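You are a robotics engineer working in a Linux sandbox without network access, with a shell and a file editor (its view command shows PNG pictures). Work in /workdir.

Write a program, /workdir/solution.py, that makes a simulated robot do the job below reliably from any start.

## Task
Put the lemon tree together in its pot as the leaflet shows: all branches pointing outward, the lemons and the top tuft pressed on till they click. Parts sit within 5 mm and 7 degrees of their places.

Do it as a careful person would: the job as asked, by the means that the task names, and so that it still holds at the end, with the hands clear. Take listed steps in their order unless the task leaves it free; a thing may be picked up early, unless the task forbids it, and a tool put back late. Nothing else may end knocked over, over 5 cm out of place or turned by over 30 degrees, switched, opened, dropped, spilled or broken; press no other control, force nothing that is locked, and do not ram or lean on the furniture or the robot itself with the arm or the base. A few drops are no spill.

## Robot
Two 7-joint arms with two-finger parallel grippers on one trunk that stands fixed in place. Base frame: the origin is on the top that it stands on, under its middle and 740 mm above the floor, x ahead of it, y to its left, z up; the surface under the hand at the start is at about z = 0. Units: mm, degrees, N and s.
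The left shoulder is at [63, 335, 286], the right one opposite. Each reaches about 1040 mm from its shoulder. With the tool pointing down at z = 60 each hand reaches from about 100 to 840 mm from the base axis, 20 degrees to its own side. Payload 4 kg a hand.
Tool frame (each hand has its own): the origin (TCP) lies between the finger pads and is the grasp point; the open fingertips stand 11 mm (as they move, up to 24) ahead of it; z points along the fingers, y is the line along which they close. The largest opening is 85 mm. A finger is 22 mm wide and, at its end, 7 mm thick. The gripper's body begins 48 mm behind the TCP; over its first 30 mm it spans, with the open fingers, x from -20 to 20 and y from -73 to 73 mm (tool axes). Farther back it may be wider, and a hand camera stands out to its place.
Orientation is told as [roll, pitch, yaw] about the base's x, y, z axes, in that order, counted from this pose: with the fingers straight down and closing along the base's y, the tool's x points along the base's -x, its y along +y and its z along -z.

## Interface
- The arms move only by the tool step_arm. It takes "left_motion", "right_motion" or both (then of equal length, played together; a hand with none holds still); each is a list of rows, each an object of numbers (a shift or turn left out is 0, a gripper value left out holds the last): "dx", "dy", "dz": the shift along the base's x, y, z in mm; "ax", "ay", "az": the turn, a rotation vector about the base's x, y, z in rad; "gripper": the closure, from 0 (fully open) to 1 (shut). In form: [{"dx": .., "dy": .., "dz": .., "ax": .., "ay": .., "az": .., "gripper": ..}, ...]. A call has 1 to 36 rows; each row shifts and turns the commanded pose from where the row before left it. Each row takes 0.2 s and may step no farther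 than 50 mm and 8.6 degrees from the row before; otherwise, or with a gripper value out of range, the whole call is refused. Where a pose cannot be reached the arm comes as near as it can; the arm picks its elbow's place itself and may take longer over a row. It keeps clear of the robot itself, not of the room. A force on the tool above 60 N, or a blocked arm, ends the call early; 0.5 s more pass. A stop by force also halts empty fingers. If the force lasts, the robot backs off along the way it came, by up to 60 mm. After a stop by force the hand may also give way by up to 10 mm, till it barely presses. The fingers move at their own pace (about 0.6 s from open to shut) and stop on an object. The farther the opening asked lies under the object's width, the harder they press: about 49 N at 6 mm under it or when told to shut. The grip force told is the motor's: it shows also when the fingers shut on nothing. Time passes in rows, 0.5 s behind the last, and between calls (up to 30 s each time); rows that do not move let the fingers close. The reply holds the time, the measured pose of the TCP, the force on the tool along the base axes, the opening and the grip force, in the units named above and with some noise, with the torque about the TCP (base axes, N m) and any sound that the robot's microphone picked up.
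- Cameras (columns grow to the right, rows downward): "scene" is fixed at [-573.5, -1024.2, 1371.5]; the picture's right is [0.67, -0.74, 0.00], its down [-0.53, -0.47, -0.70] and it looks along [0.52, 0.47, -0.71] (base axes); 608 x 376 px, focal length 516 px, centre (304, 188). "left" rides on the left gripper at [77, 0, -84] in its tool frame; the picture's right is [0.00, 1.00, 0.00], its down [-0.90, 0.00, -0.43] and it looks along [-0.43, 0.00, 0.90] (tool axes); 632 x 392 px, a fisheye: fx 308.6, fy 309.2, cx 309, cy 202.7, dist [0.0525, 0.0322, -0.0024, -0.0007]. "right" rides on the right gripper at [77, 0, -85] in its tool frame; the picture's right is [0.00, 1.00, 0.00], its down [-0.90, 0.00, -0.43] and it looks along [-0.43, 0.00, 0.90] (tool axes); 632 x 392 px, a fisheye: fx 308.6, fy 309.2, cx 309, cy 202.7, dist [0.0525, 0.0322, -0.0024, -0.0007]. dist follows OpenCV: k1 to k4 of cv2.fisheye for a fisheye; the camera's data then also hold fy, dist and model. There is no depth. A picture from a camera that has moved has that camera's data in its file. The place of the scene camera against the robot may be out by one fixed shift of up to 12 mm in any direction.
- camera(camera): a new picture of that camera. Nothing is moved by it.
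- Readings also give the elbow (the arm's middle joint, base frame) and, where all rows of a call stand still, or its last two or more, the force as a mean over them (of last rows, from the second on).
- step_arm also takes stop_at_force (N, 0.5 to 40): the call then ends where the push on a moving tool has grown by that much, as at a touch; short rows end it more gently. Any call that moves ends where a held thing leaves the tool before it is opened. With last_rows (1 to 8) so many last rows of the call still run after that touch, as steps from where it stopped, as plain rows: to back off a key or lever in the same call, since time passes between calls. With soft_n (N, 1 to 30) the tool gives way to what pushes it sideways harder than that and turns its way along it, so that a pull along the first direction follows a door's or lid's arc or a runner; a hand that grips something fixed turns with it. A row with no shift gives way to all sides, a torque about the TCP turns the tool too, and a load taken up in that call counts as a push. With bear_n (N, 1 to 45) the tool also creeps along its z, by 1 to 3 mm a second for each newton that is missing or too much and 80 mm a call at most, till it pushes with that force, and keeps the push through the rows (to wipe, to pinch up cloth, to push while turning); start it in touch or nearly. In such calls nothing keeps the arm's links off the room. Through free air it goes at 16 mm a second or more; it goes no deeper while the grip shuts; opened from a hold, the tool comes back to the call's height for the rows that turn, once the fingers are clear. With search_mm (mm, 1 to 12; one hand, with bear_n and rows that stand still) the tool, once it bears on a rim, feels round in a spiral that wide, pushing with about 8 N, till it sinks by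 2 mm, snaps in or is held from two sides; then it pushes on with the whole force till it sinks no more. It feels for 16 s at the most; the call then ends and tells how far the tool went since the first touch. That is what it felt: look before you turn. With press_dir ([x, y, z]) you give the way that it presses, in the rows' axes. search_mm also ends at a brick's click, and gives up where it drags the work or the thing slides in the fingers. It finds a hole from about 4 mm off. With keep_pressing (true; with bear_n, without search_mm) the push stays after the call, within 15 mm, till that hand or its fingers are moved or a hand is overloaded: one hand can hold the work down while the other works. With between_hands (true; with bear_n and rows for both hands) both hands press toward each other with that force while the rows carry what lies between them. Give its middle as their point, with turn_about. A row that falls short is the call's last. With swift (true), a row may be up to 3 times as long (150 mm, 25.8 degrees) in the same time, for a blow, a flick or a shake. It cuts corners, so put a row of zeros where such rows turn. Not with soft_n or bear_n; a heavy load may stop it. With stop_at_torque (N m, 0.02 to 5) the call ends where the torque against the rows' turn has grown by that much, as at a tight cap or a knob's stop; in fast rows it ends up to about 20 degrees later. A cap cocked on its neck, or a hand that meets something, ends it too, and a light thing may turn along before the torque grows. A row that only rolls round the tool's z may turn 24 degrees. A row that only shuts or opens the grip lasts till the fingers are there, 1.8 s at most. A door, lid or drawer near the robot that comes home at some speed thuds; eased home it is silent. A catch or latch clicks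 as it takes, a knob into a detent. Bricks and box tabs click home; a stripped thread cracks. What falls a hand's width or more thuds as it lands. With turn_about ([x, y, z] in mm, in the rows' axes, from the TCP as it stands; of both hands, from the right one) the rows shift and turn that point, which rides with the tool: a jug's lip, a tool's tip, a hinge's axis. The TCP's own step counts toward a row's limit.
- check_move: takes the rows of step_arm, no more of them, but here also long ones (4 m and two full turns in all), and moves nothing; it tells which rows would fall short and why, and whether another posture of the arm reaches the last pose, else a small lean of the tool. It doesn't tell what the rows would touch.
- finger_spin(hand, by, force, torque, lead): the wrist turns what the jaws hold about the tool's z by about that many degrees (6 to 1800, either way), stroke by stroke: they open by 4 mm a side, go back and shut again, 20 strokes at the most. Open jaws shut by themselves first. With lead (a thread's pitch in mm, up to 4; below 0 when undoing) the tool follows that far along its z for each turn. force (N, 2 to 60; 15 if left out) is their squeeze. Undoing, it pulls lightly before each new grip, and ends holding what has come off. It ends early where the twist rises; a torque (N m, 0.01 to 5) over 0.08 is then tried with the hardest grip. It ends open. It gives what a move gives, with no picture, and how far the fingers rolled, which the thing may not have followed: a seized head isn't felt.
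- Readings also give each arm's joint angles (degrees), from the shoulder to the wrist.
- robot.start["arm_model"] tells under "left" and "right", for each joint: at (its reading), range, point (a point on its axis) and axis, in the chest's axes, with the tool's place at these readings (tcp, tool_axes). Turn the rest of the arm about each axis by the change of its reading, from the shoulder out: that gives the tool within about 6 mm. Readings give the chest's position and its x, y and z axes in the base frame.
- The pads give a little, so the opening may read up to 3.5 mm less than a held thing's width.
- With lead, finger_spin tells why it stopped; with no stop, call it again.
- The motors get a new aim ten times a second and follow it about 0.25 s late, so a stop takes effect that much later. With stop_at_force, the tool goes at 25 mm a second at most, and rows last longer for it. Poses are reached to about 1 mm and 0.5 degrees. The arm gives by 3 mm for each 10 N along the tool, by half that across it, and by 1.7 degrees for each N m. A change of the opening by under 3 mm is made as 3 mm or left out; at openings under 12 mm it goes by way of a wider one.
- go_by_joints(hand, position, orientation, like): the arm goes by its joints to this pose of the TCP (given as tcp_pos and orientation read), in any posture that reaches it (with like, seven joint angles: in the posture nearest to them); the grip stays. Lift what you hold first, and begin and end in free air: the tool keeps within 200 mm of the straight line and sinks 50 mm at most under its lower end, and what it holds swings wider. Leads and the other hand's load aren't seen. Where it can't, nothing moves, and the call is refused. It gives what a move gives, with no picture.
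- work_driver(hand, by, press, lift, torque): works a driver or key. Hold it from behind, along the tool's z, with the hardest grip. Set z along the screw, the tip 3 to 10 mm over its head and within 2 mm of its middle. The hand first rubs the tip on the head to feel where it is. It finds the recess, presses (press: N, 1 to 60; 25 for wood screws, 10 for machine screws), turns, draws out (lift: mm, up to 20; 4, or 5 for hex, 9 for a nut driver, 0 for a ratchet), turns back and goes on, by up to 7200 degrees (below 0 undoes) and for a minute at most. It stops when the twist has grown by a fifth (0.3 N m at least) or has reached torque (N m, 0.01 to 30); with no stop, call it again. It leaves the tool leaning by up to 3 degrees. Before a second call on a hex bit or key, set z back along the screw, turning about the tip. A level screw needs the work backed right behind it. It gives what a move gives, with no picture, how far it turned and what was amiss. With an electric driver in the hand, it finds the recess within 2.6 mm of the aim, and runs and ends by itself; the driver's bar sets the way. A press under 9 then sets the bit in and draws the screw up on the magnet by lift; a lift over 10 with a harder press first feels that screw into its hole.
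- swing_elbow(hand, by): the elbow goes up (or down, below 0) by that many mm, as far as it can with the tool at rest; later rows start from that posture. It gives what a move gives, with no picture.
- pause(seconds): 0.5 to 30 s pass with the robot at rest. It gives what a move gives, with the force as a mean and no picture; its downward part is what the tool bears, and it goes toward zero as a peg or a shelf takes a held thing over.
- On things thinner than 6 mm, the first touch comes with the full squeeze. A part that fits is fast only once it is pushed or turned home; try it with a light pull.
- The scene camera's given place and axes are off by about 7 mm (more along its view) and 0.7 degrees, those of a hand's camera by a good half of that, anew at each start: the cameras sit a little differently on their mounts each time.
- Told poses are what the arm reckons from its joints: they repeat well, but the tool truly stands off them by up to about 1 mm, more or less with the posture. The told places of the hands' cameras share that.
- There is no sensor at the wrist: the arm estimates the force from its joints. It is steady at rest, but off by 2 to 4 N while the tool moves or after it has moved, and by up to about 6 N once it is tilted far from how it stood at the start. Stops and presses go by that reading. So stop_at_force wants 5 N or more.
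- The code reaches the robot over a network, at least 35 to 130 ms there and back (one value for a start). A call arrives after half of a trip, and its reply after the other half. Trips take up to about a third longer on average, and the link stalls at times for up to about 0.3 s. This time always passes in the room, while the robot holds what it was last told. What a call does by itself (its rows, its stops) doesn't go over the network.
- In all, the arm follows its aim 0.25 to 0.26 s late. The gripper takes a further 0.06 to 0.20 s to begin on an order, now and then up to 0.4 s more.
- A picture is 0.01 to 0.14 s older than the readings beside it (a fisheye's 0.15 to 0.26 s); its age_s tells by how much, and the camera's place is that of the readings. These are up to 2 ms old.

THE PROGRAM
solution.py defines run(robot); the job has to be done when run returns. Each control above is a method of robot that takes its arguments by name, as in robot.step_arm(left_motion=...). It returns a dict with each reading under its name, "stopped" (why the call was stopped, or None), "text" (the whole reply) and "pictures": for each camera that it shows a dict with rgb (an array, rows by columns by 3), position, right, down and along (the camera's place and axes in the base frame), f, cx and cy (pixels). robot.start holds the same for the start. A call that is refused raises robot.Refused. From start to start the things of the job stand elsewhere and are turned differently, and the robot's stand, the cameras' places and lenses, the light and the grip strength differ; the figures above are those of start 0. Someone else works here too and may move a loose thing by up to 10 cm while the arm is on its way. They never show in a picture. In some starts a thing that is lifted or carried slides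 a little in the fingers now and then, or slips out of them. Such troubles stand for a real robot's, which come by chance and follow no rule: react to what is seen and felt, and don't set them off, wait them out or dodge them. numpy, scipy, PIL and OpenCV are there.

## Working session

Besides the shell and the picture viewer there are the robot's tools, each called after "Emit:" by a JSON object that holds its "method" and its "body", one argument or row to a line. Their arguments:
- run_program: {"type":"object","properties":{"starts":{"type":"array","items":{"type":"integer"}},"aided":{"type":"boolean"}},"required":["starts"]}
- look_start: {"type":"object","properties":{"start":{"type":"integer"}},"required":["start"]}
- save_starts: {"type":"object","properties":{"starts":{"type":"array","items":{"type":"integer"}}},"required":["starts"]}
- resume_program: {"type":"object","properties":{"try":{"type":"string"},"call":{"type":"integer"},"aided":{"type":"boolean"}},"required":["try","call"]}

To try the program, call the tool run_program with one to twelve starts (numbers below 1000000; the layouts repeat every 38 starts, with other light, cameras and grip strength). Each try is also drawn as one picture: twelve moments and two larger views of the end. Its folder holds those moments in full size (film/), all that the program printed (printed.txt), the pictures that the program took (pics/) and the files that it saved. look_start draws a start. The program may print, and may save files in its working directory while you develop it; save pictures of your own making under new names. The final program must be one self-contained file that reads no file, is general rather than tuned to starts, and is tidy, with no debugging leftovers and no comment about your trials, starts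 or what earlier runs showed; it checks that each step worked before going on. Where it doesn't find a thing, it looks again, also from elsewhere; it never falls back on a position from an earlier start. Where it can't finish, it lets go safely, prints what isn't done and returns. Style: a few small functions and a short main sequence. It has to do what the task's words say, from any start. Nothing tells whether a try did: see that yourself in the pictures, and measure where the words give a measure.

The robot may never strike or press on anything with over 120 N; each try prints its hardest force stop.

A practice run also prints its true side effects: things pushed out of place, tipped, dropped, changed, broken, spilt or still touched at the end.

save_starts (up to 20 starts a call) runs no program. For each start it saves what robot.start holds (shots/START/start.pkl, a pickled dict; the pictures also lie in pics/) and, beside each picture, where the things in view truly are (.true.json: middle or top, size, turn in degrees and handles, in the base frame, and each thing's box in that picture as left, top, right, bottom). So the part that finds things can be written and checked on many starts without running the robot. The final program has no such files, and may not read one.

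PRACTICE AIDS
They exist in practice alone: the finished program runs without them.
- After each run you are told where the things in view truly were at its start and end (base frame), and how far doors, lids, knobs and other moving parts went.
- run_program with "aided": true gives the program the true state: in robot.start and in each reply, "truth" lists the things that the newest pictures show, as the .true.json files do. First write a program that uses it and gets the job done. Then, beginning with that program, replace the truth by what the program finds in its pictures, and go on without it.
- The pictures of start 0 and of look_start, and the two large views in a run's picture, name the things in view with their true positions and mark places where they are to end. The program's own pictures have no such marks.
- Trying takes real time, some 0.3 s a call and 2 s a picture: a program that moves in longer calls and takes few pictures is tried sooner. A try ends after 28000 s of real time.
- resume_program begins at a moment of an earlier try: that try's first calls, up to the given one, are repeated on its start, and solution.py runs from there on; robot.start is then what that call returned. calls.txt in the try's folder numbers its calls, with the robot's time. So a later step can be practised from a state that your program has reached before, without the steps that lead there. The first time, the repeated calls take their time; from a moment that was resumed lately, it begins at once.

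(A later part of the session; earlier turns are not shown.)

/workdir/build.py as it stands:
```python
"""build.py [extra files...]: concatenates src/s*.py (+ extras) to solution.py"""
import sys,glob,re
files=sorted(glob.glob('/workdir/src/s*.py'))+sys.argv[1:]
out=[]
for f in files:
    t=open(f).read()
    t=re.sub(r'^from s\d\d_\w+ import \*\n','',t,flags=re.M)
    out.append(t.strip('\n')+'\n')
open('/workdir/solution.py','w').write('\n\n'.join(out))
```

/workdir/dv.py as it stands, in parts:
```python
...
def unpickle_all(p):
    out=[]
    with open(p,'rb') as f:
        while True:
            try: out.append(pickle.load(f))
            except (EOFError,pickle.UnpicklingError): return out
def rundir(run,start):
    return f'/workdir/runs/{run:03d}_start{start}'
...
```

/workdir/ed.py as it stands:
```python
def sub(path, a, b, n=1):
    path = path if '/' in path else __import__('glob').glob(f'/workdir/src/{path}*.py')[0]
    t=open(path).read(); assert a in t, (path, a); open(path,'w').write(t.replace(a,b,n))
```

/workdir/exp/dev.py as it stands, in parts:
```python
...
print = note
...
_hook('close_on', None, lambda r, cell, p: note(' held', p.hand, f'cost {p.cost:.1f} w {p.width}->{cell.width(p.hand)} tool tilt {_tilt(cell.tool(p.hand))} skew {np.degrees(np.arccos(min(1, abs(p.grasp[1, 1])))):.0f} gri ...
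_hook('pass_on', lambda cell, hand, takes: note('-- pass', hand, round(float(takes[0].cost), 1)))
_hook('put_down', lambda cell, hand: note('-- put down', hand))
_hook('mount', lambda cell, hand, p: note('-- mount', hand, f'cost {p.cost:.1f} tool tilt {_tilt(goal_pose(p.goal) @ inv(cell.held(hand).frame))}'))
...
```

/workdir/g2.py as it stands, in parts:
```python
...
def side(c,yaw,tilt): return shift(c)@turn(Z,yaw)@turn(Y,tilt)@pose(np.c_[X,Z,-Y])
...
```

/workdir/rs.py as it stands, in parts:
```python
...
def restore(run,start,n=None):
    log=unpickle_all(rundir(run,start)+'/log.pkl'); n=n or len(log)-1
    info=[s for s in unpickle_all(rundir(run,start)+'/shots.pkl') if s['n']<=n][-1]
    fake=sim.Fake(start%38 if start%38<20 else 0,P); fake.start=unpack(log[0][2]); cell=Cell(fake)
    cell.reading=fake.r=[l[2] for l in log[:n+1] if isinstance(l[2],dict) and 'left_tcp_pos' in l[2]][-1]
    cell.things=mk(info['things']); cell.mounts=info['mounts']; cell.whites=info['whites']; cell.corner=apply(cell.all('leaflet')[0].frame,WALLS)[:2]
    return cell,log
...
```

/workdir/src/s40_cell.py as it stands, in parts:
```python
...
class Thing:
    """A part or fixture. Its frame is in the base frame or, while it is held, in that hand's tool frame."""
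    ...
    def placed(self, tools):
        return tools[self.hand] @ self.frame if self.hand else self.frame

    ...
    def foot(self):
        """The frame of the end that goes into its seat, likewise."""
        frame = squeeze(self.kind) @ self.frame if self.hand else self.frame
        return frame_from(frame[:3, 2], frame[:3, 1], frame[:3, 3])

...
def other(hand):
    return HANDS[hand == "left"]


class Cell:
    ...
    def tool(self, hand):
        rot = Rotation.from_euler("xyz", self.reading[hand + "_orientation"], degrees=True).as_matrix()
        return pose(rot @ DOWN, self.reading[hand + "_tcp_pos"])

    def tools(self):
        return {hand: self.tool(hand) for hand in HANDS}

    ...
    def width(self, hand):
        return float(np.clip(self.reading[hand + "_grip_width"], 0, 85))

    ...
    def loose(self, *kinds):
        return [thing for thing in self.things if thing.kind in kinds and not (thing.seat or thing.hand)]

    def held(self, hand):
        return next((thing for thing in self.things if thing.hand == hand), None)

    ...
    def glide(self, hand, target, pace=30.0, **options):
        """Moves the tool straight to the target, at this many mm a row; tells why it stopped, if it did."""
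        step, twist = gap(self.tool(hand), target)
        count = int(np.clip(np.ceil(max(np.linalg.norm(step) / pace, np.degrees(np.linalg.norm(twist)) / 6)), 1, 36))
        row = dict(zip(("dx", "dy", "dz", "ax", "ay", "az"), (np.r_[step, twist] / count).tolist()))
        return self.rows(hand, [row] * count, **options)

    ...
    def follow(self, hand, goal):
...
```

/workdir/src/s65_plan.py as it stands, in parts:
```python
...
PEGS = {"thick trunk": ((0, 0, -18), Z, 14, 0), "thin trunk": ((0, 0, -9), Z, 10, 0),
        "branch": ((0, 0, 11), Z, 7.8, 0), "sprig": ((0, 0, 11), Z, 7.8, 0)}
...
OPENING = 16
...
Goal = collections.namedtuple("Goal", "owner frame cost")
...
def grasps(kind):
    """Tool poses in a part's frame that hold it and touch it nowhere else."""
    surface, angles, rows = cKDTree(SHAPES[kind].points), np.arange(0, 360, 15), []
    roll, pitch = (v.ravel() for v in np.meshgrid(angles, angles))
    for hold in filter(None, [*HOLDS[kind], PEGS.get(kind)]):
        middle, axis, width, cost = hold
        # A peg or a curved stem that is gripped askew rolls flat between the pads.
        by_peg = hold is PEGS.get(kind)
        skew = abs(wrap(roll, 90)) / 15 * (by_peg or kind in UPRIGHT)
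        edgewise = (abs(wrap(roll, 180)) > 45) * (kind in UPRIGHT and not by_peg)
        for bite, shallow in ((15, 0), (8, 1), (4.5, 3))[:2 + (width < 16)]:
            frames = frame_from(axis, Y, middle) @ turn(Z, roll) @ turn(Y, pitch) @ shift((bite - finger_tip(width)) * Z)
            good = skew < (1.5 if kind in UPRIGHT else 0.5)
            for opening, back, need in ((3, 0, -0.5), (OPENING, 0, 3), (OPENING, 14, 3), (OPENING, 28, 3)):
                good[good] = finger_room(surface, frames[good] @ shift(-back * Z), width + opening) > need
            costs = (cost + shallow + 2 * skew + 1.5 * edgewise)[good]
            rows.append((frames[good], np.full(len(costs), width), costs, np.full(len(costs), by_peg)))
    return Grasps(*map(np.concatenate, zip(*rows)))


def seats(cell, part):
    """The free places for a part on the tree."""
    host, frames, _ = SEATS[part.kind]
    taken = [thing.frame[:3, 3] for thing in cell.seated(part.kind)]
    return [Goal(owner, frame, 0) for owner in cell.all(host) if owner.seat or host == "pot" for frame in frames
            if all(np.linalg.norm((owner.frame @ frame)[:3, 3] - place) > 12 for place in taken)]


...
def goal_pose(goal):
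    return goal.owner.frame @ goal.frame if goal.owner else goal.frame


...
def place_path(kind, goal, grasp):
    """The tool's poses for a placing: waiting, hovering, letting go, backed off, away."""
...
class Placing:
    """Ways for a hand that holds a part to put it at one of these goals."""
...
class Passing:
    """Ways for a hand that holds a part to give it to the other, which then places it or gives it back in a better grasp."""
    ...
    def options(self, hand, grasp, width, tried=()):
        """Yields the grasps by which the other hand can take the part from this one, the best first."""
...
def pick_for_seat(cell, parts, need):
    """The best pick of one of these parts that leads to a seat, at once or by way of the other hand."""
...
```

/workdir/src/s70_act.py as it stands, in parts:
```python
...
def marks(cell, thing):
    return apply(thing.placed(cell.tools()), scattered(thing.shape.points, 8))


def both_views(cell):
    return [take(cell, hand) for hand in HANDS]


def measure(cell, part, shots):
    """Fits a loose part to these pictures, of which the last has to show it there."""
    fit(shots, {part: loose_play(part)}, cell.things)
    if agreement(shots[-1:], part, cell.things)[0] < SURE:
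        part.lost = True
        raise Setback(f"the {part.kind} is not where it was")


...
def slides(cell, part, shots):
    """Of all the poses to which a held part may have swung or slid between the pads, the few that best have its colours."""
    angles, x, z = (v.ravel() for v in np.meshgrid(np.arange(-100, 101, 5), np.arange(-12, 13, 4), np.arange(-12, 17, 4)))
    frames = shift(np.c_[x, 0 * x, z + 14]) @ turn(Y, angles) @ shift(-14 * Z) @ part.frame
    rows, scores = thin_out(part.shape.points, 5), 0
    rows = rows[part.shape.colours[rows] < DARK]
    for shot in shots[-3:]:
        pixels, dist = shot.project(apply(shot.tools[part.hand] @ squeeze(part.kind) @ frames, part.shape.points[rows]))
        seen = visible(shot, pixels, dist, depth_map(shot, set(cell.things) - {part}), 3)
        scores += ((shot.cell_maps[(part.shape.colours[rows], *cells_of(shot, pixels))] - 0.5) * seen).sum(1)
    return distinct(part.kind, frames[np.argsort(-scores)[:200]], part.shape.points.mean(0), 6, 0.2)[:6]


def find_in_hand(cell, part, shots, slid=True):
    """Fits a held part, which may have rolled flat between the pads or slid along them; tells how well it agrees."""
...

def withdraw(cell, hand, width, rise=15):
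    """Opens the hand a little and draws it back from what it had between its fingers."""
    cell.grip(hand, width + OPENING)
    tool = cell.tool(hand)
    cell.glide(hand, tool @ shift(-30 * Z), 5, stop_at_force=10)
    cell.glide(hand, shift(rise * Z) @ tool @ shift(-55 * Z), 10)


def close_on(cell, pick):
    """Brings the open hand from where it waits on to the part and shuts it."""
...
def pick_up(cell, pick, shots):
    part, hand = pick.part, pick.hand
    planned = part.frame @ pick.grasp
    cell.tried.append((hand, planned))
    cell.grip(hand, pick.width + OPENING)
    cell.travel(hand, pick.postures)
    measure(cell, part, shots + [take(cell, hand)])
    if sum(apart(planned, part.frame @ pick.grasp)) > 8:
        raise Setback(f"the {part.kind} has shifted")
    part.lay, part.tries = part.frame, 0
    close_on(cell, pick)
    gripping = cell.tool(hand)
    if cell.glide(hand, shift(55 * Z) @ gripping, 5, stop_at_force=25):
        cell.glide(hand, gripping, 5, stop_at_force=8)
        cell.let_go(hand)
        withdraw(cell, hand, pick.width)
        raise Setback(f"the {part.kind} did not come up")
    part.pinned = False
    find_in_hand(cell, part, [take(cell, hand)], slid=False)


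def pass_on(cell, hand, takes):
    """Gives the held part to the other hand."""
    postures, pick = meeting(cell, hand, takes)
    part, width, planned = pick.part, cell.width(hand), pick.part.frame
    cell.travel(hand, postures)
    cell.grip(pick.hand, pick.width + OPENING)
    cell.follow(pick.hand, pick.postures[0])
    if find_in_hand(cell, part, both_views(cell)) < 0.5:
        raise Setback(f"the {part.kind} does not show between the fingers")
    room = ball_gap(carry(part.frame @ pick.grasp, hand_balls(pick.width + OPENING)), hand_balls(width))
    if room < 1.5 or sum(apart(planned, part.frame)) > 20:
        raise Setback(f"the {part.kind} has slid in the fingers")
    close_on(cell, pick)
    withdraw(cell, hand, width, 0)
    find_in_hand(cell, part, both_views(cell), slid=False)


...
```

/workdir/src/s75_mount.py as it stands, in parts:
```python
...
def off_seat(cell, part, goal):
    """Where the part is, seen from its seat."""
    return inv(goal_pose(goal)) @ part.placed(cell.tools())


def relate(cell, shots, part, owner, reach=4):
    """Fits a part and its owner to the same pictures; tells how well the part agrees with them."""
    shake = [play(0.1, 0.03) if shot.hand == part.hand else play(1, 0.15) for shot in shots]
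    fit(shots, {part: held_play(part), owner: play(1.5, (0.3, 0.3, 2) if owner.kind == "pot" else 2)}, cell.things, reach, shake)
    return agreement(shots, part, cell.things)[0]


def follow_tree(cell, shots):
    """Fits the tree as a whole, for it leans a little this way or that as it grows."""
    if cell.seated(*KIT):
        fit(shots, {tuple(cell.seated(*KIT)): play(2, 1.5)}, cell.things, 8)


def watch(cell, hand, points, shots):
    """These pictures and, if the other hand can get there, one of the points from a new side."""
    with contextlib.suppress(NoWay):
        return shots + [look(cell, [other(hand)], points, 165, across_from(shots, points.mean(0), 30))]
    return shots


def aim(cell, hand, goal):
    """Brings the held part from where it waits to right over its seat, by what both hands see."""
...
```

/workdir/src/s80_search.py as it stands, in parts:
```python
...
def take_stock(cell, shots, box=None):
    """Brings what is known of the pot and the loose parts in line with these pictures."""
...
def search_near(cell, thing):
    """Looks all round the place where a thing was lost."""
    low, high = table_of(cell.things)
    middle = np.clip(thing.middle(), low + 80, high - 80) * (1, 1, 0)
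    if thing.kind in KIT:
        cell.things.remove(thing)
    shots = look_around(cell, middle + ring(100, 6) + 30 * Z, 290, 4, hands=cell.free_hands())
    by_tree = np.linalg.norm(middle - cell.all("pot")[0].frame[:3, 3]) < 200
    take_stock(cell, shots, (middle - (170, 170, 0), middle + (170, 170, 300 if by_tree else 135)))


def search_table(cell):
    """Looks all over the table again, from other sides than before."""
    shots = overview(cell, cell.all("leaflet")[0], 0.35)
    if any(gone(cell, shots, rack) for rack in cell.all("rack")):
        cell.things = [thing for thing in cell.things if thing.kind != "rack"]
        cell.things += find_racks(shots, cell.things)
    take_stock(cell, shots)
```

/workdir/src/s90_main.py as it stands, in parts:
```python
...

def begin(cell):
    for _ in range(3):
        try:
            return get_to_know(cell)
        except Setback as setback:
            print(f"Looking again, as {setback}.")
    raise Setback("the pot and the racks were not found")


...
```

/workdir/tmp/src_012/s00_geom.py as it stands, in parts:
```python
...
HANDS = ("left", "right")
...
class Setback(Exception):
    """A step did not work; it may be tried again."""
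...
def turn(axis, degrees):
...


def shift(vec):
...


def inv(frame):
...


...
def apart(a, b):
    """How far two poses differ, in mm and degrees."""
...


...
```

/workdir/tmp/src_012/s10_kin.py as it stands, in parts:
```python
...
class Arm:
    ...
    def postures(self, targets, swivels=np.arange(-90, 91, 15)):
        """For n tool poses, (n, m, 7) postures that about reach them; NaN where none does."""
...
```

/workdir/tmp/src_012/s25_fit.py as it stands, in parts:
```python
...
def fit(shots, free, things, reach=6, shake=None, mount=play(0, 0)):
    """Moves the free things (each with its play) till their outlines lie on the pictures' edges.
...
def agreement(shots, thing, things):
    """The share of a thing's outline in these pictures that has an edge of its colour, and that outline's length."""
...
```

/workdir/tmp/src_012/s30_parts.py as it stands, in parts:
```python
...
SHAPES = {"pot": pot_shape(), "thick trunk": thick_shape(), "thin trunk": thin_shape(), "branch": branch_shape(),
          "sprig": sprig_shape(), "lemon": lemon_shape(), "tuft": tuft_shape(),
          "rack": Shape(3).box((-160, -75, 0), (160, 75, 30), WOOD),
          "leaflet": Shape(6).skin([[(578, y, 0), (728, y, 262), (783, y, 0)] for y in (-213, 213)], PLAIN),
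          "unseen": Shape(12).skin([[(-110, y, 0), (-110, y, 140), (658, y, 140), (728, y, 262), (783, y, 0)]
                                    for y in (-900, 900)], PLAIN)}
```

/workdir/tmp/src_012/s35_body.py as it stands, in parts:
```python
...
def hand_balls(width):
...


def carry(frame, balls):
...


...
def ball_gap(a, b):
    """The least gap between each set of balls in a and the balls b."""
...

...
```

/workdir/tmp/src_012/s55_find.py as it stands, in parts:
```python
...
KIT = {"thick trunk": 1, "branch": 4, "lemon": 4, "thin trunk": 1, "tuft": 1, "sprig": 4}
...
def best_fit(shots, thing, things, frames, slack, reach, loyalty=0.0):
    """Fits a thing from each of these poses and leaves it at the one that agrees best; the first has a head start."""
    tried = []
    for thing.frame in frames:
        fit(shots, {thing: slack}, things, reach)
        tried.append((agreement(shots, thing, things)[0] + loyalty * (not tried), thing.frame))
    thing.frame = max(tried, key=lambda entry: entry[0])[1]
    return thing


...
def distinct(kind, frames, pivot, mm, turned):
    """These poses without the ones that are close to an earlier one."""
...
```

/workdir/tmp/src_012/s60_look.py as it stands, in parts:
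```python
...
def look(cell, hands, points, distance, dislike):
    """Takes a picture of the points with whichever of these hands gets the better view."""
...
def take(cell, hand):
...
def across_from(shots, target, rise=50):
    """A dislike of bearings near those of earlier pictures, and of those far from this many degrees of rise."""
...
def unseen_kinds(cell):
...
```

```bash
cd /workdir && cat > tmp/p2.py <<'E'
from ed import *
sub('s70','''    return distinct(part.kind, frames[np.argsort(-scores)[:200]], part.shape.points.mean(0), 6, 0.2)[:6]
''','''    best = np.r_[np.argmax(np.where(angles, -np.inf, scores)), np.argsort(-scores)[:300]]
    return distinct(part.kind, frames[best], part.shape.points.mean(0), 6, 0.2)[:9]
''')
sub('s55','''leaves it at the one that agrees best; the first has a head start."""
    tried = []
    for thing.frame in frames:
        fit(shots, {thing: slack}, things, reach)
        tried.append((agreement(shots, thing, things)[0] + loyalty * (not tried), thing.frame))
''','''leaves it at the one that agrees best, with a loyalty to the first one's turn."""
    tried = []
    for thing.frame in frames:
        head_start = loyalty * (apart(thing.frame, frames[0])[1] < 1)
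        fit(shots, {thing: slack}, things, reach)
        tried.append((agreement(shots, thing, things)[0] + head_start, thing.frame))
''')
# a second look at a doubtful hold
sub('s75','''def watch(cell, hand, points, shots):
    """These pictures and, if the other hand can get there, one of the points from a new side."""
    with contextlib.suppress(NoWay):
        return shots + [look(cell, [other(hand)], points, 165, across_from(shots, points.mean(0), 30))]
    return shots


''','')
sub('s70','''def measure(cell, part, shots):''','''def watch(cell, hand, points, shots):
    """These pictures and, if the other hand can get there, one of the points from a new side."""
    with contextlib.suppress(NoWay):
        return shots + [look(cell, [other(hand)], points, 165, across_from(shots, points.mean(0), 30))]
    return shots


def measure(cell, part, shots):''')
sub('s70','''def withdraw(cell, hand, width, rise=15):''','''def check_hold(cell, hand, shots):
    """Finds how a part lies in the hand that has just taken it; in doubt, the other hand looks at it from the side."""
    part = cell.held(hand)
    expected = part.frame
    if find_in_hand(cell, part, shots, slid=False) < 0.72 or apart(expected, part.frame)[1] > 5:
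        find_in_hand(cell, part, watch(cell, hand, marks(cell, part), shots))


def see_held(cell, part, shots):
    """Finds the held part in these pictures, or one more; it has to be about where the next move was planned for."""
    planned = part.frame
    if find_in_hand(cell, part, shots) < 0.55:
        shots = watch(cell, part.hand, marks(cell, part), shots)
        if find_in_hand(cell, part, shots) < 0.5:
            raise Setback(f"the {part.kind} does not show between the fingers")
    if sum(apart(planned, part.frame)) > 20:
        raise Setback(f"the {part.kind} has slid in the fingers")
    return shots


def withdraw(cell, hand, width, rise=15):''')
sub('s70','''    part.pinned = False
    find_in_hand(cell, part, [take(cell, hand)], slid=False)
''','''    part.pinned = False
    check_hold(cell, hand, [take(cell, hand)])
''')
sub('s70','''    part, width, planned = pick.part, cell.width(hand), pick.part.frame
''','''    part, width = pick.part, cell.width(hand)
''')
sub('s70','''    if find_in_hand(cell, part, both_views(cell)) < 0.5:
        raise Setback(f"the {part.kind} does not show between the fingers")
    room = ball_gap(carry(part.frame @ pick.grasp, hand_balls(pick.width + OPENING)), hand_balls(width))
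    if room < 1.5 or sum(apart(planned, part.frame)) > 20:
        raise Setback(f"the {part.kind} has slid in the fingers")
    close_on(cell, pick)
    withdraw(cell, hand, width, 0)
    find_in_hand(cell, part, both_views(cell), slid=False)
''','''    if len(see_held(cell, part, both_views(cell))) > 2:
        cell.follow(pick.hand, pick.postures[0])
    part.takes.append(pick.grasp)
    if ball_gap(carry(part.frame @ pick.grasp, hand_balls(pick.width + OPENING)), hand_balls(width)) < 1.5:
        raise Setback(f"the hands have no room on the {part.kind}")
    close_on(cell, pick)
    withdraw(cell, hand, width, 0)
    check_hold(cell, pick.hand, both_views(cell))
''')
E
PYTHONPATH=. python3 tmp/p2.py; sed -n 1,75p src/s75_mount.py
```

```text
from s70_act import *


# ---------------------------------------------------------------- putting a part in its seat

# One step of a press, in the owner's frame; a branch gives way outward and down as it is pressed.
PRESS_STEPS = {"lemon": LEMON_SEAT @ shift((0.7, 0, -3)) @ turn(Y, 0.7) @ inv(LEMON_SEAT), "tuft": shift(-2.5 * Z)}


def off_seat(cell, part, goal):
    """Where the part is, seen from its seat."""
    return inv(goal_pose(goal)) @ part.placed(cell.tools())


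def relate(cell, shots, part, owner, reach=4):
    """Fits a part and its owner to the same pictures; tells how well the part agrees with them."""
    shake = [play(0.1, 0.03) if shot.hand == part.hand else play(1, 0.15) for shot in shots]
    fit(shots, {part: held_play(part), owner: play(1.5, (0.3, 0.3, 2) if owner.kind == "pot" else 2)}, cell.things, reach, shake)
    return agreement(shots, part, cell.things)[0]


def follow_tree(cell, shots):
    """Fits the tree as a whole, for it leans a little this way or that as it grows."""
    if cell.seated(*KIT):
        fit(shots, {tuple(cell.seated(*KIT)): play(2, 1.5)}, cell.things, 8)


def aim(cell, hand, goal):
    """Brings the held part from where it waits to right over its seat, by what both hands see."""
    part = cell.held(hand)
    rim = goal_pose(goal) @ shift((SEATS[part.kind][2] if part.kind in UPRIGHT else 0) * Z)
    points = apply(rim, np.r_[ring(9, 3) + 4 * Z, ring(9, 3) + 16 * Z])
    shots = watch(cell, hand, np.r_[points, part.placed(cell.tools())[None, :3, 3]], [take(cell, hand)])
    follow_tree(cell, shots)
    find_in_hand(cell, part, shots)
    relate(cell, shots, part, goal.owner, 6)
    share, length = agreement(shots, goal.owner, cell.things)
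    if share < 0.4 and length > 60:
        cell.all("pot")[0].lost = True
        raise Setback("the pot is not where it was")
    if cell.glide(hand, place_path(part.kind, goal, inv(part.frame))[1], 5, stop_at_force=8):
        raise Setback(f"the {part.kind} met something on its way")
    shots = watch(cell, hand, points, both_views(cell))
    for _ in range(3):
        if relate(cell, shots, part, goal.owner) < 0.5 and find_in_hand(cell, part, shots) < 0.5:
            raise Setback(f"the {part.kind} does not show between the fingers")
        hover = place_path(part.kind, goal, inv(part.frame))[1]
        if sum(apart(hover @ part.frame, part.placed(cell.tools()))) < 2.5:
            break
        cell.glide(hand, hover, 4)
        shots += both_views(cell)


def lower(cell, hand, goal):
    """Lowers the held part till it bears, feeling for the way in if it stays short, and sees that it is in."""
    part, seat = cell.held(hand), goal_pose(goal)
    depth = SEATS[part.kind][2]
    for height, pace in ((depth + 3, 4), (depth + 3, 4), (-3, 3)):
        cell.glide(hand, seat @ shift(height * Z) @ inv(part.frame), pace, stop_at_force=8)
    if off_seat(cell, part, goal)[2, 3] > 2.5:
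        cell.rows(hand, [{}] * 3, bear_n=14, search_mm=3, press_dir=(-seat[:3, 2]).tolist())
    sure = relate(cell, both_views(cell), part, goal.owner, 6)
    *aside, short = off_seat(cell, part, goal)[:3, 3]
    if not part.clicked and (sure < 0.3 or np.hypot(*aside) > 3.5 or short > depth / 2):
        raise Setback(f"the {part.kind} did not go in")


def press(cell, hand, goal, rest):
    """Pushes the held part on step by step till it clicks, and goes back by the same steps."""
    part, count = cell.held(hand), 0
    step = goal.owner.frame @ PRESS_STEPS[part.kind] @ inv(goal.owner.frame)
    while not part.clicked and (cell.force(hand) - rest)[2] < 46 and off_seat(cell, part, goal)[2, 3] > -20 and count < 20:
        cell.glide(hand, step @ cell.tool(hand), 2)
        count += 1
    cell.glide(hand, np.linalg.matrix_power(inv(step), count) @ cell.tool(hand), 5)
```

```bash
cd /workdir && cat > tmp/p3.py <<'E'
from ed import *
sub('s75','''    """Where the part is, seen from its seat."""
    return inv(goal_pose(goal)) @ part.placed(cell.tools())
''','''    """Where the part's foot is, seen from its seat."""
    return inv(goal_pose(goal)) @ (cell.tool(part.hand) if part.hand else np.eye(4)) @ part.foot()
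''')
sub('s75','''    follow_tree(cell, shots)
    find_in_hand(cell, part, shots)
    relate(cell, shots, part, goal.owner, 6)
''','''    follow_tree(cell, shots)
    shots = see_held(cell, part, shots)
    relate(cell, shots, part, goal.owner, 6)
''')
sub('s75','''    if cell.glide(hand, place_path(part.kind, goal, inv(part.frame))[1], 5, stop_at_force=8):
''','''    if cell.glide(hand, place_path(part.kind, goal, inv(part.foot()))[1], 5, stop_at_force=8):
''')
sub('s75','''        if relate(cell, shots, part, goal.owner) < 0.5 and find_in_hand(cell, part, shots) < 0.5:
            raise Setback(f"the {part.kind} does not show between the fingers")
        hover = place_path(part.kind, goal, inv(part.frame))[1]
        if sum(apart(hover @ part.frame, part.placed(cell.tools()))) < 2.5:
            break
''','''        if relate(cell, shots, part, goal.owner) < 0.5:
            shots = see_held(cell, part, shots)
        hover = place_path(part.kind, goal, inv(part.foot()))[1]
        if sum(apart(hover @ part.foot(), cell.tool(hand) @ part.foot())) < 2.5:
            break
''')
sub('s75','''seat @ shift(height * Z) @ inv(part.frame), pace''','''seat @ shift(height * Z) @ inv(part.foot()), pace''')
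sub('s75','''    sure = relate(cell, both_views(cell), part, goal.owner, 6)
    *aside, short = off_seat(cell, part, goal)[:3, 3]
    if not part.clicked and (sure < 0.3 or np.hypot(*aside) > 3.5 or short > depth / 2):
''','''    shots = both_views(cell)
    sure = relate(cell, shots, part, goal.owner, 6)
    if sure < 0.5 and not part.clicked:
        sure = relate(cell, watch(cell, hand, marks(cell, part), shots), part, goal.owner, 6)
    *aside, short = off_seat(cell, part, goal)[:3, 3]
    if not part.clicked and (sure < 0.35 or np.hypot(*aside) > 3.5 or short > depth / 2):
''')
sub('s80','''    take_stock(cell, shots, (middle - (170, 170, 0), middle + (170, 170, 300 if by_tree else 135)))
''','''    take_stock(cell, shots, (middle - (170, 170, 0), middle + (170, 170, 300 if by_tree else 135)))
    if unseen_kinds(cell):
        search_table(cell)
''')
sub('s90','''        begin(cell)
''','''        begin(cell)
        if unseen_kinds(cell):
            search_table(cell)
''')
E
PYTHONPATH=. python3 tmp/p3.py; export OMP_NUM_THREADS=1 OPENBLAS_NUM_THREADS=1; python3 t50.py 12 6 8 13 > tmp/a.txt & python3 t50.py 12 39 41 4 43 83 > tmp/b.txt; wait; cat tmp/a.txt tmp/b.txt
cat > t51.py <<'E'
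from rs import *
cell,log=restore(12,6,1002); hand='left'; part=cell.held(hand)
cell.things=[t for t in cell.things]
S=[s for s in unpickle_all(rundir(12,6)+'/states.pkl') if s['n']<=1002][-1]
cell.things=[Thing(r['kind'],r['frame']) for r in S['rows']]
for t,r in zip(cell.things,S['rows']): t.__dict__.update(r,shape=t.shape,seat=r['seat'] and Goal(cell.things[r['seat'][0]],r['seat'][1],0))
part=cell.held(hand); t=time.time()
P_=Passing(Placing(cell,part,seats(cell,part),0.3)); print(time.time()-t)
np.set_printoptions(precision=2,suppress=True)
for tk in P_.options(hand,inv(part.frame),6): print(round(float(tk.cost),1),tk.grasp[:3,3],tk.grasp[:3,2],tk.width)
print(time.time()-t)
E
python3 t51.py
```

```text
8 153 sprig slide 53 0 -2 -> 64.6mm 59d ag 0.65 vs 0.80 t=1.1
{('branch', 'none'): '10/10', ('branch', 'slide'): '10/10', ('lemon', 'none'): '9/9', ('lemon', 'slide'): '9/9', ('sprig', 'none'): '34/34', ('sprig', 'slide'): '33/34', ('thick trunk', 'none'): '3/3', ('thick trunk', 'slide'): '3/3', ('tuft', 'none'): '2/2', ('tuft', 'slide'): '2/2'}
43 78 lemon slide 0 -4 -6 -> 5.3mm 25d ag 0.73 vs 0.72 t=0.8
{('branch', 'none'): '16/16', ('branch', 'slide'): '16/16', ('lemon', 'none'): '9/9', ('lemon', 'slide'): '8/9', ('sprig', 'none'): '22/22', ('sprig', 'slide'): '22/22', ('thick trunk', 'none'): '4/4', ('thick trunk', 'slide'): '4/4', ('thin trunk', 'none'): '4/4', ('thin trunk', 'slide'): '4/4', ('tuft', 'none'): '4/4', ('tuft', 'slide'): '4/4'}
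2.939767599105835
2.9497504234313965
```

```bash
cd /workdir && export OMP_NUM_THREADS=1 OPENBLAS_NUM_THREADS=1; cat >> rs.py <<'E'
def restore_state(run,start,n):
    cell,log=restore(run,start,n)
    S=[s for s in unpickle_all(rundir(run,start)+'/states.pkl') if s['n']<=n][-1]
    cell.things=[Thing(r['kind'],r['frame']) for r in S['rows']]
    for t,r in zip(cell.things,S['rows']): t.__dict__.update(r,shape=t.shape,seat=r['seat'] and Goal(cell.things[r['seat'][0]],r['seat'][1],0))
    return cell,log
E
cat > t51.py <<'E'
from rs import *
np.set_printoptions(precision=2,suppress=True)
cell,log=restore_state(12,6,973); t=time.time()
P_=Passing(Placing(cell,cell.loose('sprig')[0],seats(cell,cell.loose('sprig')[0]),2.5))
for h in HANDS:
    print(h,len(P_.takes[h]))
    for tk in P_.takes[h]: print('  ',round(float(tk.cost),1),tk.grasp[:3,3].round(),tk.grasp[:3,2],tk.grasp[:3,1],tk.width)
for need in (2.5,.3):
    p=pick_for_seat(cell,cell.loose('sprig'),need); print(p and (p.cost,p.hand,p.width,p.grasp),time.time()-t)
E
python3 t51.py; cat t11.py
```

```text
left 30
   2.3 [32.  0. 64.] [-0.2   0.   -0.98] [0. 1. 0.] 9.5
   2.3 [32.  0. 64.] [-0.2  -0.   -0.98] [-0. -1.  0.] 9.5
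   4.3 [33.  0. 67.] [-0.2   0.   -0.98] [0. 1. 0.] 9.5
   4.3 [33.  0. 67.] [-0.2  -0.   -0.98] [-0. -1.  0.] 9.5
   8.3 [0. 0. 1.] [0. 0. 1.] [0. 1. 0.] 7.8
   8.3 [0. 0. 1.] [0. 0. 1.] [-0. -1.  0.] 7.8
   8.3 [-3.  0.  1.] [0.26 0.   0.97] [0. 1. 0.] 7.8
   8.3 [ 3. -0.  1.] [-0.26  0.    0.97] [-0. -1.  0.] 7.8
   8.3 [-5.  0.  2.] [0.5  0.   0.87] [0. 1. 0.] 7.8
   8.3 [ 5. -0.  2.] [-0.5   0.    0.87] [-0. -1.  0.] 7.8
   8.3 [-7.  0.  4.] [0.71 0.   0.71] [0. 1. 0.] 7.8
   8.3 [ 7. -0.  4.] [-0.71  0.    0.71] [-0. -1.  0.] 7.8
   8.3 [-9.  0.  6.] [0.87 0.   0.5 ] [0. 1. 0.] 7.8
   8.3 [ 9. -0.  6.] [-0.87  0.    0.5 ] [-0. -1.  0.] 7.8
   8.3 [-10.   0.   8.] [0.97 0.   0.26] [0. 1. 0.] 7.8
   8.3 [10. -0.  8.] [-0.97  0.    0.26] [-0. -1.  0.] 7.8
   8.3 [-10.   0.  11.] [1. 0. 0.] [0. 1. 0.] 7.8
   8.3 [-9.  0. 16.] [ 0.87  0.   -0.5 ] [0. 1. 0.] 7.8
   8.3 [-9.  0. 16.] [ 0.87 -0.   -0.5 ] [-0. -1.  0.] 7.8
   8.3 [-10.   0.  11.] [ 1. -0. -0.] [-0. -1.  0.] 7.8
   8.3 [10.  0.  8.] [-0.97  0.    0.26] [0. 1. 0.] 7.8
   8.3 [-10.   0.   8.] [ 0.97 -0.    0.26] [-0. -1.  0.] 7.8
   8.3 [9. 0. 6.] [-0.87  0.    0.5 ] [0. 1. 0.] 7.8
   8.3 [-9.  0.  6.] [ 0.87 -0.    0.5 ] [-0. -1.  0.] 7.8
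   8.3 [7. 0. 4.] [-0.71  0.    0.71] [0. 1. 0.] 7.8
   8.3 [-7.  0.  4.] [ 0.71 -0.    0.71] [-0. -1.  0.] 7.8
   8.3 [5. 0. 2.] [-0.5   0.    0.87] [0. 1. 0.] 7.8
   8.3 [-5.  0.  2.] [ 0.5  -0.    0.87] [-0. -1.  0.] 7.8
   8.3 [3. 0. 1.] [-0.26  0.    0.97] [0. 1. 0.] 7.8
   8.3 [-3.  0.  1.] [ 0.26 -0.    0.97] [-0. -1.  0.] 7.8
right 28
   2.3 [32.  0. 64.] [-0.2  -0.   -0.98] [-0. -1.  0.] 9.5
   2.3 [32.  0. 64.] [-0.2   0.   -0.98] [0. 1. 0.] 9.5
   8.3 [0. 0. 1.] [0. 0. 1.] [0. 1. 0.] 7.8
   8.3 [0. 0. 1.] [0. 0. 1.] [-0. -1.  0.] 7.8
   8.3 [-3.  0.  1.] [0.26 0.   0.97] [0. 1. 0.] 7.8
   8.3 [ 3. -0.  1.] [-0.26  0.    0.97] [-0. -1.  0.] 7.8
   8.3 [-5.  0.  2.] [0.5  0.   0.87] [0. 1. 0.] 7.8
   8.3 [ 5. -0.  2.] [-0.5   0.    0.87] [-0. -1.  0.] 7.8
   8.3 [-7.  0.  4.] [0.71 0.   0.71] [0. 1. 0.] 7.8
   8.3 [ 7. -0.  4.] [-0.71  0.    0.71] [-0. -1.  0.] 7.8
   8.3 [-9.  0.  6.] [0.87 0.   0.5 ] [0. 1. 0.] 7.8
   8.3 [ 9. -0.  6.] [-0.87  0.    0.5 ] [-0. -1.  0.] 7.8
   8.3 [-10.   0.   8.] [0.97 0.   0.26] [0. 1. 0.] 7.8
   8.3 [10. -0.  8.] [-0.97  0.    0.26] [-0. -1.  0.] 7.8
   8.3 [-10.   0.  11.] [1. 0. 0.] [0. 1. 0.] 7.8
   8.3 [-9.  0. 16.] [ 0.87  0.   -0.5 ] [0. 1. 0.] 7.8
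   8.3 [-9.  0. 16.] [ 0.87 -0.   -0.5 ] [-0. -1.  0.] 7.8
   8.3 [-10.   0.  11.] [ 1. -0. -0.] [-0. -1.  0.] 7.8
   8.3 [10.  0.  8.] [-0.97  0.    0.26] [0. 1. 0.] 7.8
   8.3 [-10.   0.   8.] [ 0.97 -0.    0.26] [-0. -1.  0.] 7.8
   8.3 [9. 0. 6.] [-0.87  0.    0.5 ] [0. 1. 0.] 7.8
   8.3 [-9.  0.  6.] [ 0.87 -0.    0.5 ] [-0. -1.  0.] 7.8
   8.3 [7. 0. 4.] [-0.71  0.    0.71] [0. 1. 0.] 7.8
   8.3 [-7.  0.  4.] [ 0.71 -0.    0.71] [-0. -1.  0.] 7.8
   8.3 [5. 0. 2.] [-0.5   0.    0.87] [0. 1. 0.] 7.8
   8.3 [-5.  0.  2.] [ 0.5  -0.    0.87] [-0. -1.  0.] 7.8
   8.3 [3. 0. 1.] [-0.26  0.    0.97] [0. 1. 0.] 7.8
   8.3 [-3.  0.  1.] [ 0.26 -0.    0.97] [-0. -1.  0.] 7.8
(np.float64(17.290142336412888), 'left', np.float64(9.5), array([[-0.88,  0.47,  0.  , 14.  ],
       [-0.  , -0.  , -1.  , 20.65],
       [-0.47, -0.88,  0.  , 41.1 ],
       [ 0.  ,  0.  ,  0.  ,  1.  ]])) 7.7793848514556885
(np.float64(17.290142336412888), 'left', np.float64(9.5), array([[-0.88,  0.47,  0.  , 14.  ],
       [-0.  , -0.  , -1.  , 20.65],
       [-0.47, -0.88,  0.  , 41.1 ],
       [ 0.  ,  0.  ,  0.  ,  1.  ]])) 12.945329427719116
from t5 import *
import s65_plan as P, sim
from s65_plan import *
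for k in map(int,sys.argv[1:]):
    fake=sim.Fake(k,P); cell=Cell(fake); cell.things=[Thing(*r) for r in pickle.load(open(f'tmp/det{k}.pkl','rb'))]; cell.corner[1]=cell.things[0].frame[1,3]+620
    out=[]; t0=time.process_time(); tilt=lambda T:round(np.degrees(np.arccos(np.clip(-T[2,2],-1,1))))
    for kind,n in KIT.items():
        for _ in range(n):
            t1=time.process_time()
            b=pick_for_seat(cell,cell.loose(kind),2.5); s=''
            if not b: b=pick_for_seat(cell,cell.loose(kind),.3); s=' TIGHT'
            if not b:
                part=cell.loose(kind)[0]; out.append(f'{kind[:4]} NONE{part.middle().round()}'); part.frame,part.seat=goal_pose(seats(cell,part)[0]),True; continue
            part,hand,grasp,width=b.part,b.hand,b.grasp,b.width; pl=Placing(cell,part,seats(cell,part),.3); s=f'{kind[:4]}{s} {b.cost:.0f} {hand[0]}{width:.0f}/{tilt(part.frame@grasp)}'; many=False
            for _ in range(4):
                p=pl.plan(hand,grasp,width)
                if p and p.cost<PASS_COST+1: break
                o=Passing(pl).options(hand,grasp,width)
                if p and (not o or p.cost<o[0].cost): break
                part.frame,part.hand=inv(grasp),hand; many=True
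                try: q,pk=meeting(cell,hand,o)
                except Setback: s+=' NOMEET'; part.hand=None; break
                T=cell.arms[hand].chain(q[0])[2]; hand,grasp,width=pk.hand,pk.grasp,pk.width; part.hand=None
                s+=f' >{hand[0]}{width:.0f}(z{T[2,3]:.0f} t{tilt(T)},{tilt(cell.arms[hand].chain(pk.postures[0])[2])})'
            g=p.goal if p else seats(cell,part)[0]; s+=f' /{tilt(goal_pose(g)@grasp)} {time.process_time()-t1:.0f}s'
            if b.cost>5 or many: out.append(s)
            part.frame,part.seat=goal_pose(g),True
    print(k,round(time.process_time()-t0),'s',', '.join(out),flush=True)
```

```bash
cd /workdir && grep -A1 -E "held .* skew (6|7|8|9)[0-9]" runs/01[12]_*/notes.txt | grep -vE "44.6|47.5|41.6|15.8|12.2|21.0" | grep -A1 held | cut -c6-170
```

```text
011_start0/notes.txt:[1237 t=2145 r=2566 c=435]  held right cost 12.4 w 7.8->6.1 tool tilt 61 skew 90 grip 46.9
011_start0/notes.txt-[1240 t=2148 r=2572 c=435]   fit203 in hand 1.8mm 3.8d ag=0.30 0.30

011_start0/notes.txt:[1365 t=2353 r=2810 c=466]  held left cost 9.4 w 7.8->6.1 tool tilt 32 skew 90 grip 47.1
011_start0/notes.txt-[1368 t=2357 r=2816 c=466]   fit212 in hand 2.0mm 4.8d ag=0.30 0.30

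011_start13/notes.txt:[887 t=1464 r=1703 c=260]  held right cost 8.8 w 7.8->6.4 tool tilt 35 skew 90 grip 43.4
011_start13/notes.txt-[890 t=1468 r=1708 c=260]   fit144 in hand 3.9mm 7.7d ag=0.39 0.39

011_start2/notes.txt:[143 t=240 r=307 c=70]  held right cost 9.9 w 7.8->6.9 tool tilt 24 skew 75 grip 48.1
011_start2/notes.txt-[146 t=243 r=313 c=71]   fit14 in hand 11.2mm 19.4d ag=0.45 0.45

011_start6/notes.txt:[173 t=316 r=383 c=70]  held right cost 20.9 w 7.8->7.3 tool tilt 2 skew 75 grip 37.3
011_start6/notes.txt-[176 t=320 r=388 c=70]   fit15 in hand 13.1mm 23.5d ag=0.27 0.27

011_start9/notes.txt:[961 t=1566 r=1860 c=286]  held left cost 14.4 w 7.8->6.7 tool tilt 2 skew 75 grip 36.6
011_start9/notes.txt-[964 t=1570 r=1864 c=286]   fit158 in hand 13.1mm 21.7d ag=0.26 0.26

012_start13/notes.txt:[825 t=1352 r=1835 c=225]  held right cost 7.6 w 7.8->6.4 tool tilt 35 skew 90 grip 44.2
012_start13/notes.txt-[828 t=1356 r=1839 c=225]   fit134 in hand 4.0mm 1.4d ag=0.95 0.95

012_start6/notes.txt:[149 t=269 r=369 c=57]  held left cost 9.9 w 9.5->8.4 tool tilt 6 skew 90 grip 37.4
012_start6/notes.txt-[152 t=273 r=375 c=57]   fit14 in hand 1.7mm 1.4d ag=0.82 0.82

012_start6/notes.txt:[992 t=1684 r=2291 c=318]  held left cost 15.9 w 7.8->6.8 tool tilt 2 skew 75 grip 36.9
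012_start6/notes.txt-[995 t=1687 r=2296 c=318]   fit164 in hand 9.4mm 9.2d ag=0.78 0.78

012_start6/notes.txt:[1150 t=1941 r=2552 c=349]  held left cost 18.2 w 7.8->7.3 tool tilt 3 skew 75 grip 37.6
012_start6/notes.txt-[1153 t=1946 r=2557 c=349]   fit173 in hand 8.9mm 9.9d ag=0.92 0.92

012_start8/notes.txt:[817 t=1388 r=1877 c=279]  held right cost 11.3 w 7.8->6.8 tool tilt 37 skew 90 grip 43.9
012_start8/notes.txt-[820 t=1392 r=1882 c=279]   fit125 in hand 3.0mm 2.2d ag=0.95 0.95
```

```bash
cd /workdir && export OMP_NUM_THREADS=1 OPENBLAS_NUM_THREADS=1; ls tmp/det*; python3 - <<'E'
from ed import *
sub('./t11.py','o=Passing(pl).options(hand,grasp,width)','o=list(itertools.islice(Passing(pl).options(hand,grasp,width),6))')
sub('s65','''    surface, angles, rows = cKDTree(SHAPES[kind].points), np.arange(0, 360, 15), []
    roll, pitch = (v.ravel() for v in np.meshgrid(angles, angles))
''','''    surface, rows = cKDTree(SHAPES[kind].points), []
''')
sub('s65','''        # A peg or a curved stem that is gripped askew rolls flat between the pads.
        by_peg = hold is PEGS.get(kind)
''','''        by_peg = hold is PEGS.get(kind)
        fine = kind == "sprig" and not by_peg
        roll, pitch = (v.ravel() for v in np.meshgrid(np.arange(0, 360, 15), np.arange(0, 360, 7.5 if fine else 15)))
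        # A peg or a curved stem that is gripped askew rolls flat between the pads.
''')
E
python3 t51.py | grep -v "7.8$"; python3 -c "
from s65_plan import *
print({k:len(grasps(k).costs) for k in KIT})"; python3 t11.py 6 9 15 19 1 2 > tmp/a.txt & python3 t11.py 3 13 4 11 18 7 > tmp/b.txt; wait; cat tmp/a.txt tmp/b.txt
```

```text
tmp/det1.pkl
tmp/det11.pkl
tmp/det13.pkl
tmp/det15.pkl
tmp/det18.pkl
tmp/det19.pkl
tmp/det2.pkl
tmp/det3.pkl
tmp/det4.pkl
tmp/det6.pkl
tmp/det7.pkl
tmp/det9.pkl
left 32
   2.3 [32.  0. 64.] [-0.2   0.   -0.98] [0. 1. 0.] 9.5
   2.3 [32.  0. 64.] [-0.2  -0.   -0.98] [-0. -1.  0.] 9.5
   3.6 [18.  0. 50.] [-0.41 -0.   -0.91] [-0. -1.  0.] 9.5
   3.6 [18.  0. 50.] [-0.41  0.   -0.91] [0. 1. 0.] 9.5
   4.9 [30.  2. 57.] [-0.08 -0.24 -0.97] [ 0.08  0.97 -0.25] 9.5
   4.9 [30.  2. 57.] [-0.08 -0.24 -0.97] [-0.08 -0.97  0.25] 9.5
right 30
   2.3 [32.  0. 64.] [-0.2  -0.   -0.98] [-0. -1.  0.] 9.5
   2.3 [32.  0. 64.] [-0.2   0.   -0.98] [0. 1. 0.] 9.5
   3.6 [18.  0. 50.] [-0.41 -0.   -0.91] [-0. -1.  0.] 9.5
   3.6 [18.  0. 50.] [-0.41  0.   -0.91] [0. 1. 0.] 9.5
(np.float64(17.19735635231669), 'left', np.float64(9.5), array([[-0.87,  0.47,  0.12, 11.62],
       [-0.13, -0.  , -0.99, 20.47],
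       [-0.47, -0.88,  0.06, 39.83],
       [ 0.  ,  0.  ,  0.  ,  1.  ]])) 12.121663093566895
(np.float64(17.19735635231669), 'left', np.float64(9.5), array([[-0.87,  0.47,  0.12, 11.62],
       [-0.13, -0.  , -0.99, 20.47],
       [-0.47, -0.88,  0.06, 39.83],
       [ 0.  ,  0.  ,  0.  ,  1.  ]])) 20.988630294799805
6 69 s spri 12 l10/2 >r8(z323 t95,51) >l10(z251 t51,101) /16 20s, spri NONE[ 366. -262.   19.]
9 33 s spri 16 l10/9 >r8(z252 t12,98) >l10(z206 t63,53) /16 8s
15 74 s bran 7 r8/40 >l11(z288 t61,119) /0 8s, thin 9 r12/43 /60 2s, spri 12 r10/24 >l8(z419 t51,129) >r10(z214 t94,54) /16 24s, spri 16 r10/7 >l8(z388 t75,47) >r10(z393 t45,61) /16 14s, spri 13 r8/42 >l10(z201 t67,65) /16 6s
19 53 s thin 5 r12/37 /60 2s, spri 14 l10/15 >r8(z271 t51,102) >l10(z267 t111,27) /16 17s, spri 19 r10/32 >l8(z234 t85,30) >r10(z236 t37,39) /16 10s
1 27 s thic 5 r48/12 /90 0s, thin 7 l12/41 /60 1s
2 42 s thin 7 r42/15 >l42(z358 t95,33) /0 9s, spri TIGHT 25 l10/22 >r8(z224 t36,51) >l10(z417 t73,90) /4 11s
3 91 s thin 7 l12/52 /60 5s, spri 7 l8/14 >r10(z253 t39,95) /16 20s, spri 10 l8/25 >r10(z253 t26,45) /16 15s
13 39 s thin 6 l12/44 /60 1s, spri 8 r8/51 >l10(z238 t98,81) /16 7s
4 74 s thic 8 r21/55 >l48(z275 t108,55) /15 12s, bran 9 r11/17 /15 5s, spri 10 l8/25 >r10(z226 t31,43) /16 12s
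11 50 s spri 13 r10/46 >l8(z297 t116,58) >r10(z225 t101,19) /16 13s
18 59 s spri 13 r8/25 >l10(z235 t14,63) /4 10s
7 105 s thin 7 l42/6 >r42(z220 t37,55) /0 12s, spri 11 l8/25 >r10(z348 t37,47) /16 26s, spri 12 l10/2 >r8(z424 t39,103) >l10(z271 t69,38) /16 23sTraceback (most recent call last):
  File "<string>", line 2, in <module>
    from s65_plan import *
ModuleNotFoundError: No module named 's65_plan'
```

```bash
cd /workdir && python3 - <<'E'
from ed import *
sub('exp/dev.py',"round(float(takes[0].cost), 1)))","round(float(takes[0].cost), 1)))\n_hook('check_hold', None, lambda r, cell, hand, shots: None)")
E
python3 build.py exp/devlog.py exp/dev.py && python3 -c "import solution" && (nohup sh -c 'for i in $(seq 400); do free -m | awk "/Mem/{print \$3}"; sleep 10; done' > tmp/mem.txt 2>&1 &)
```

```text
(no output)
```

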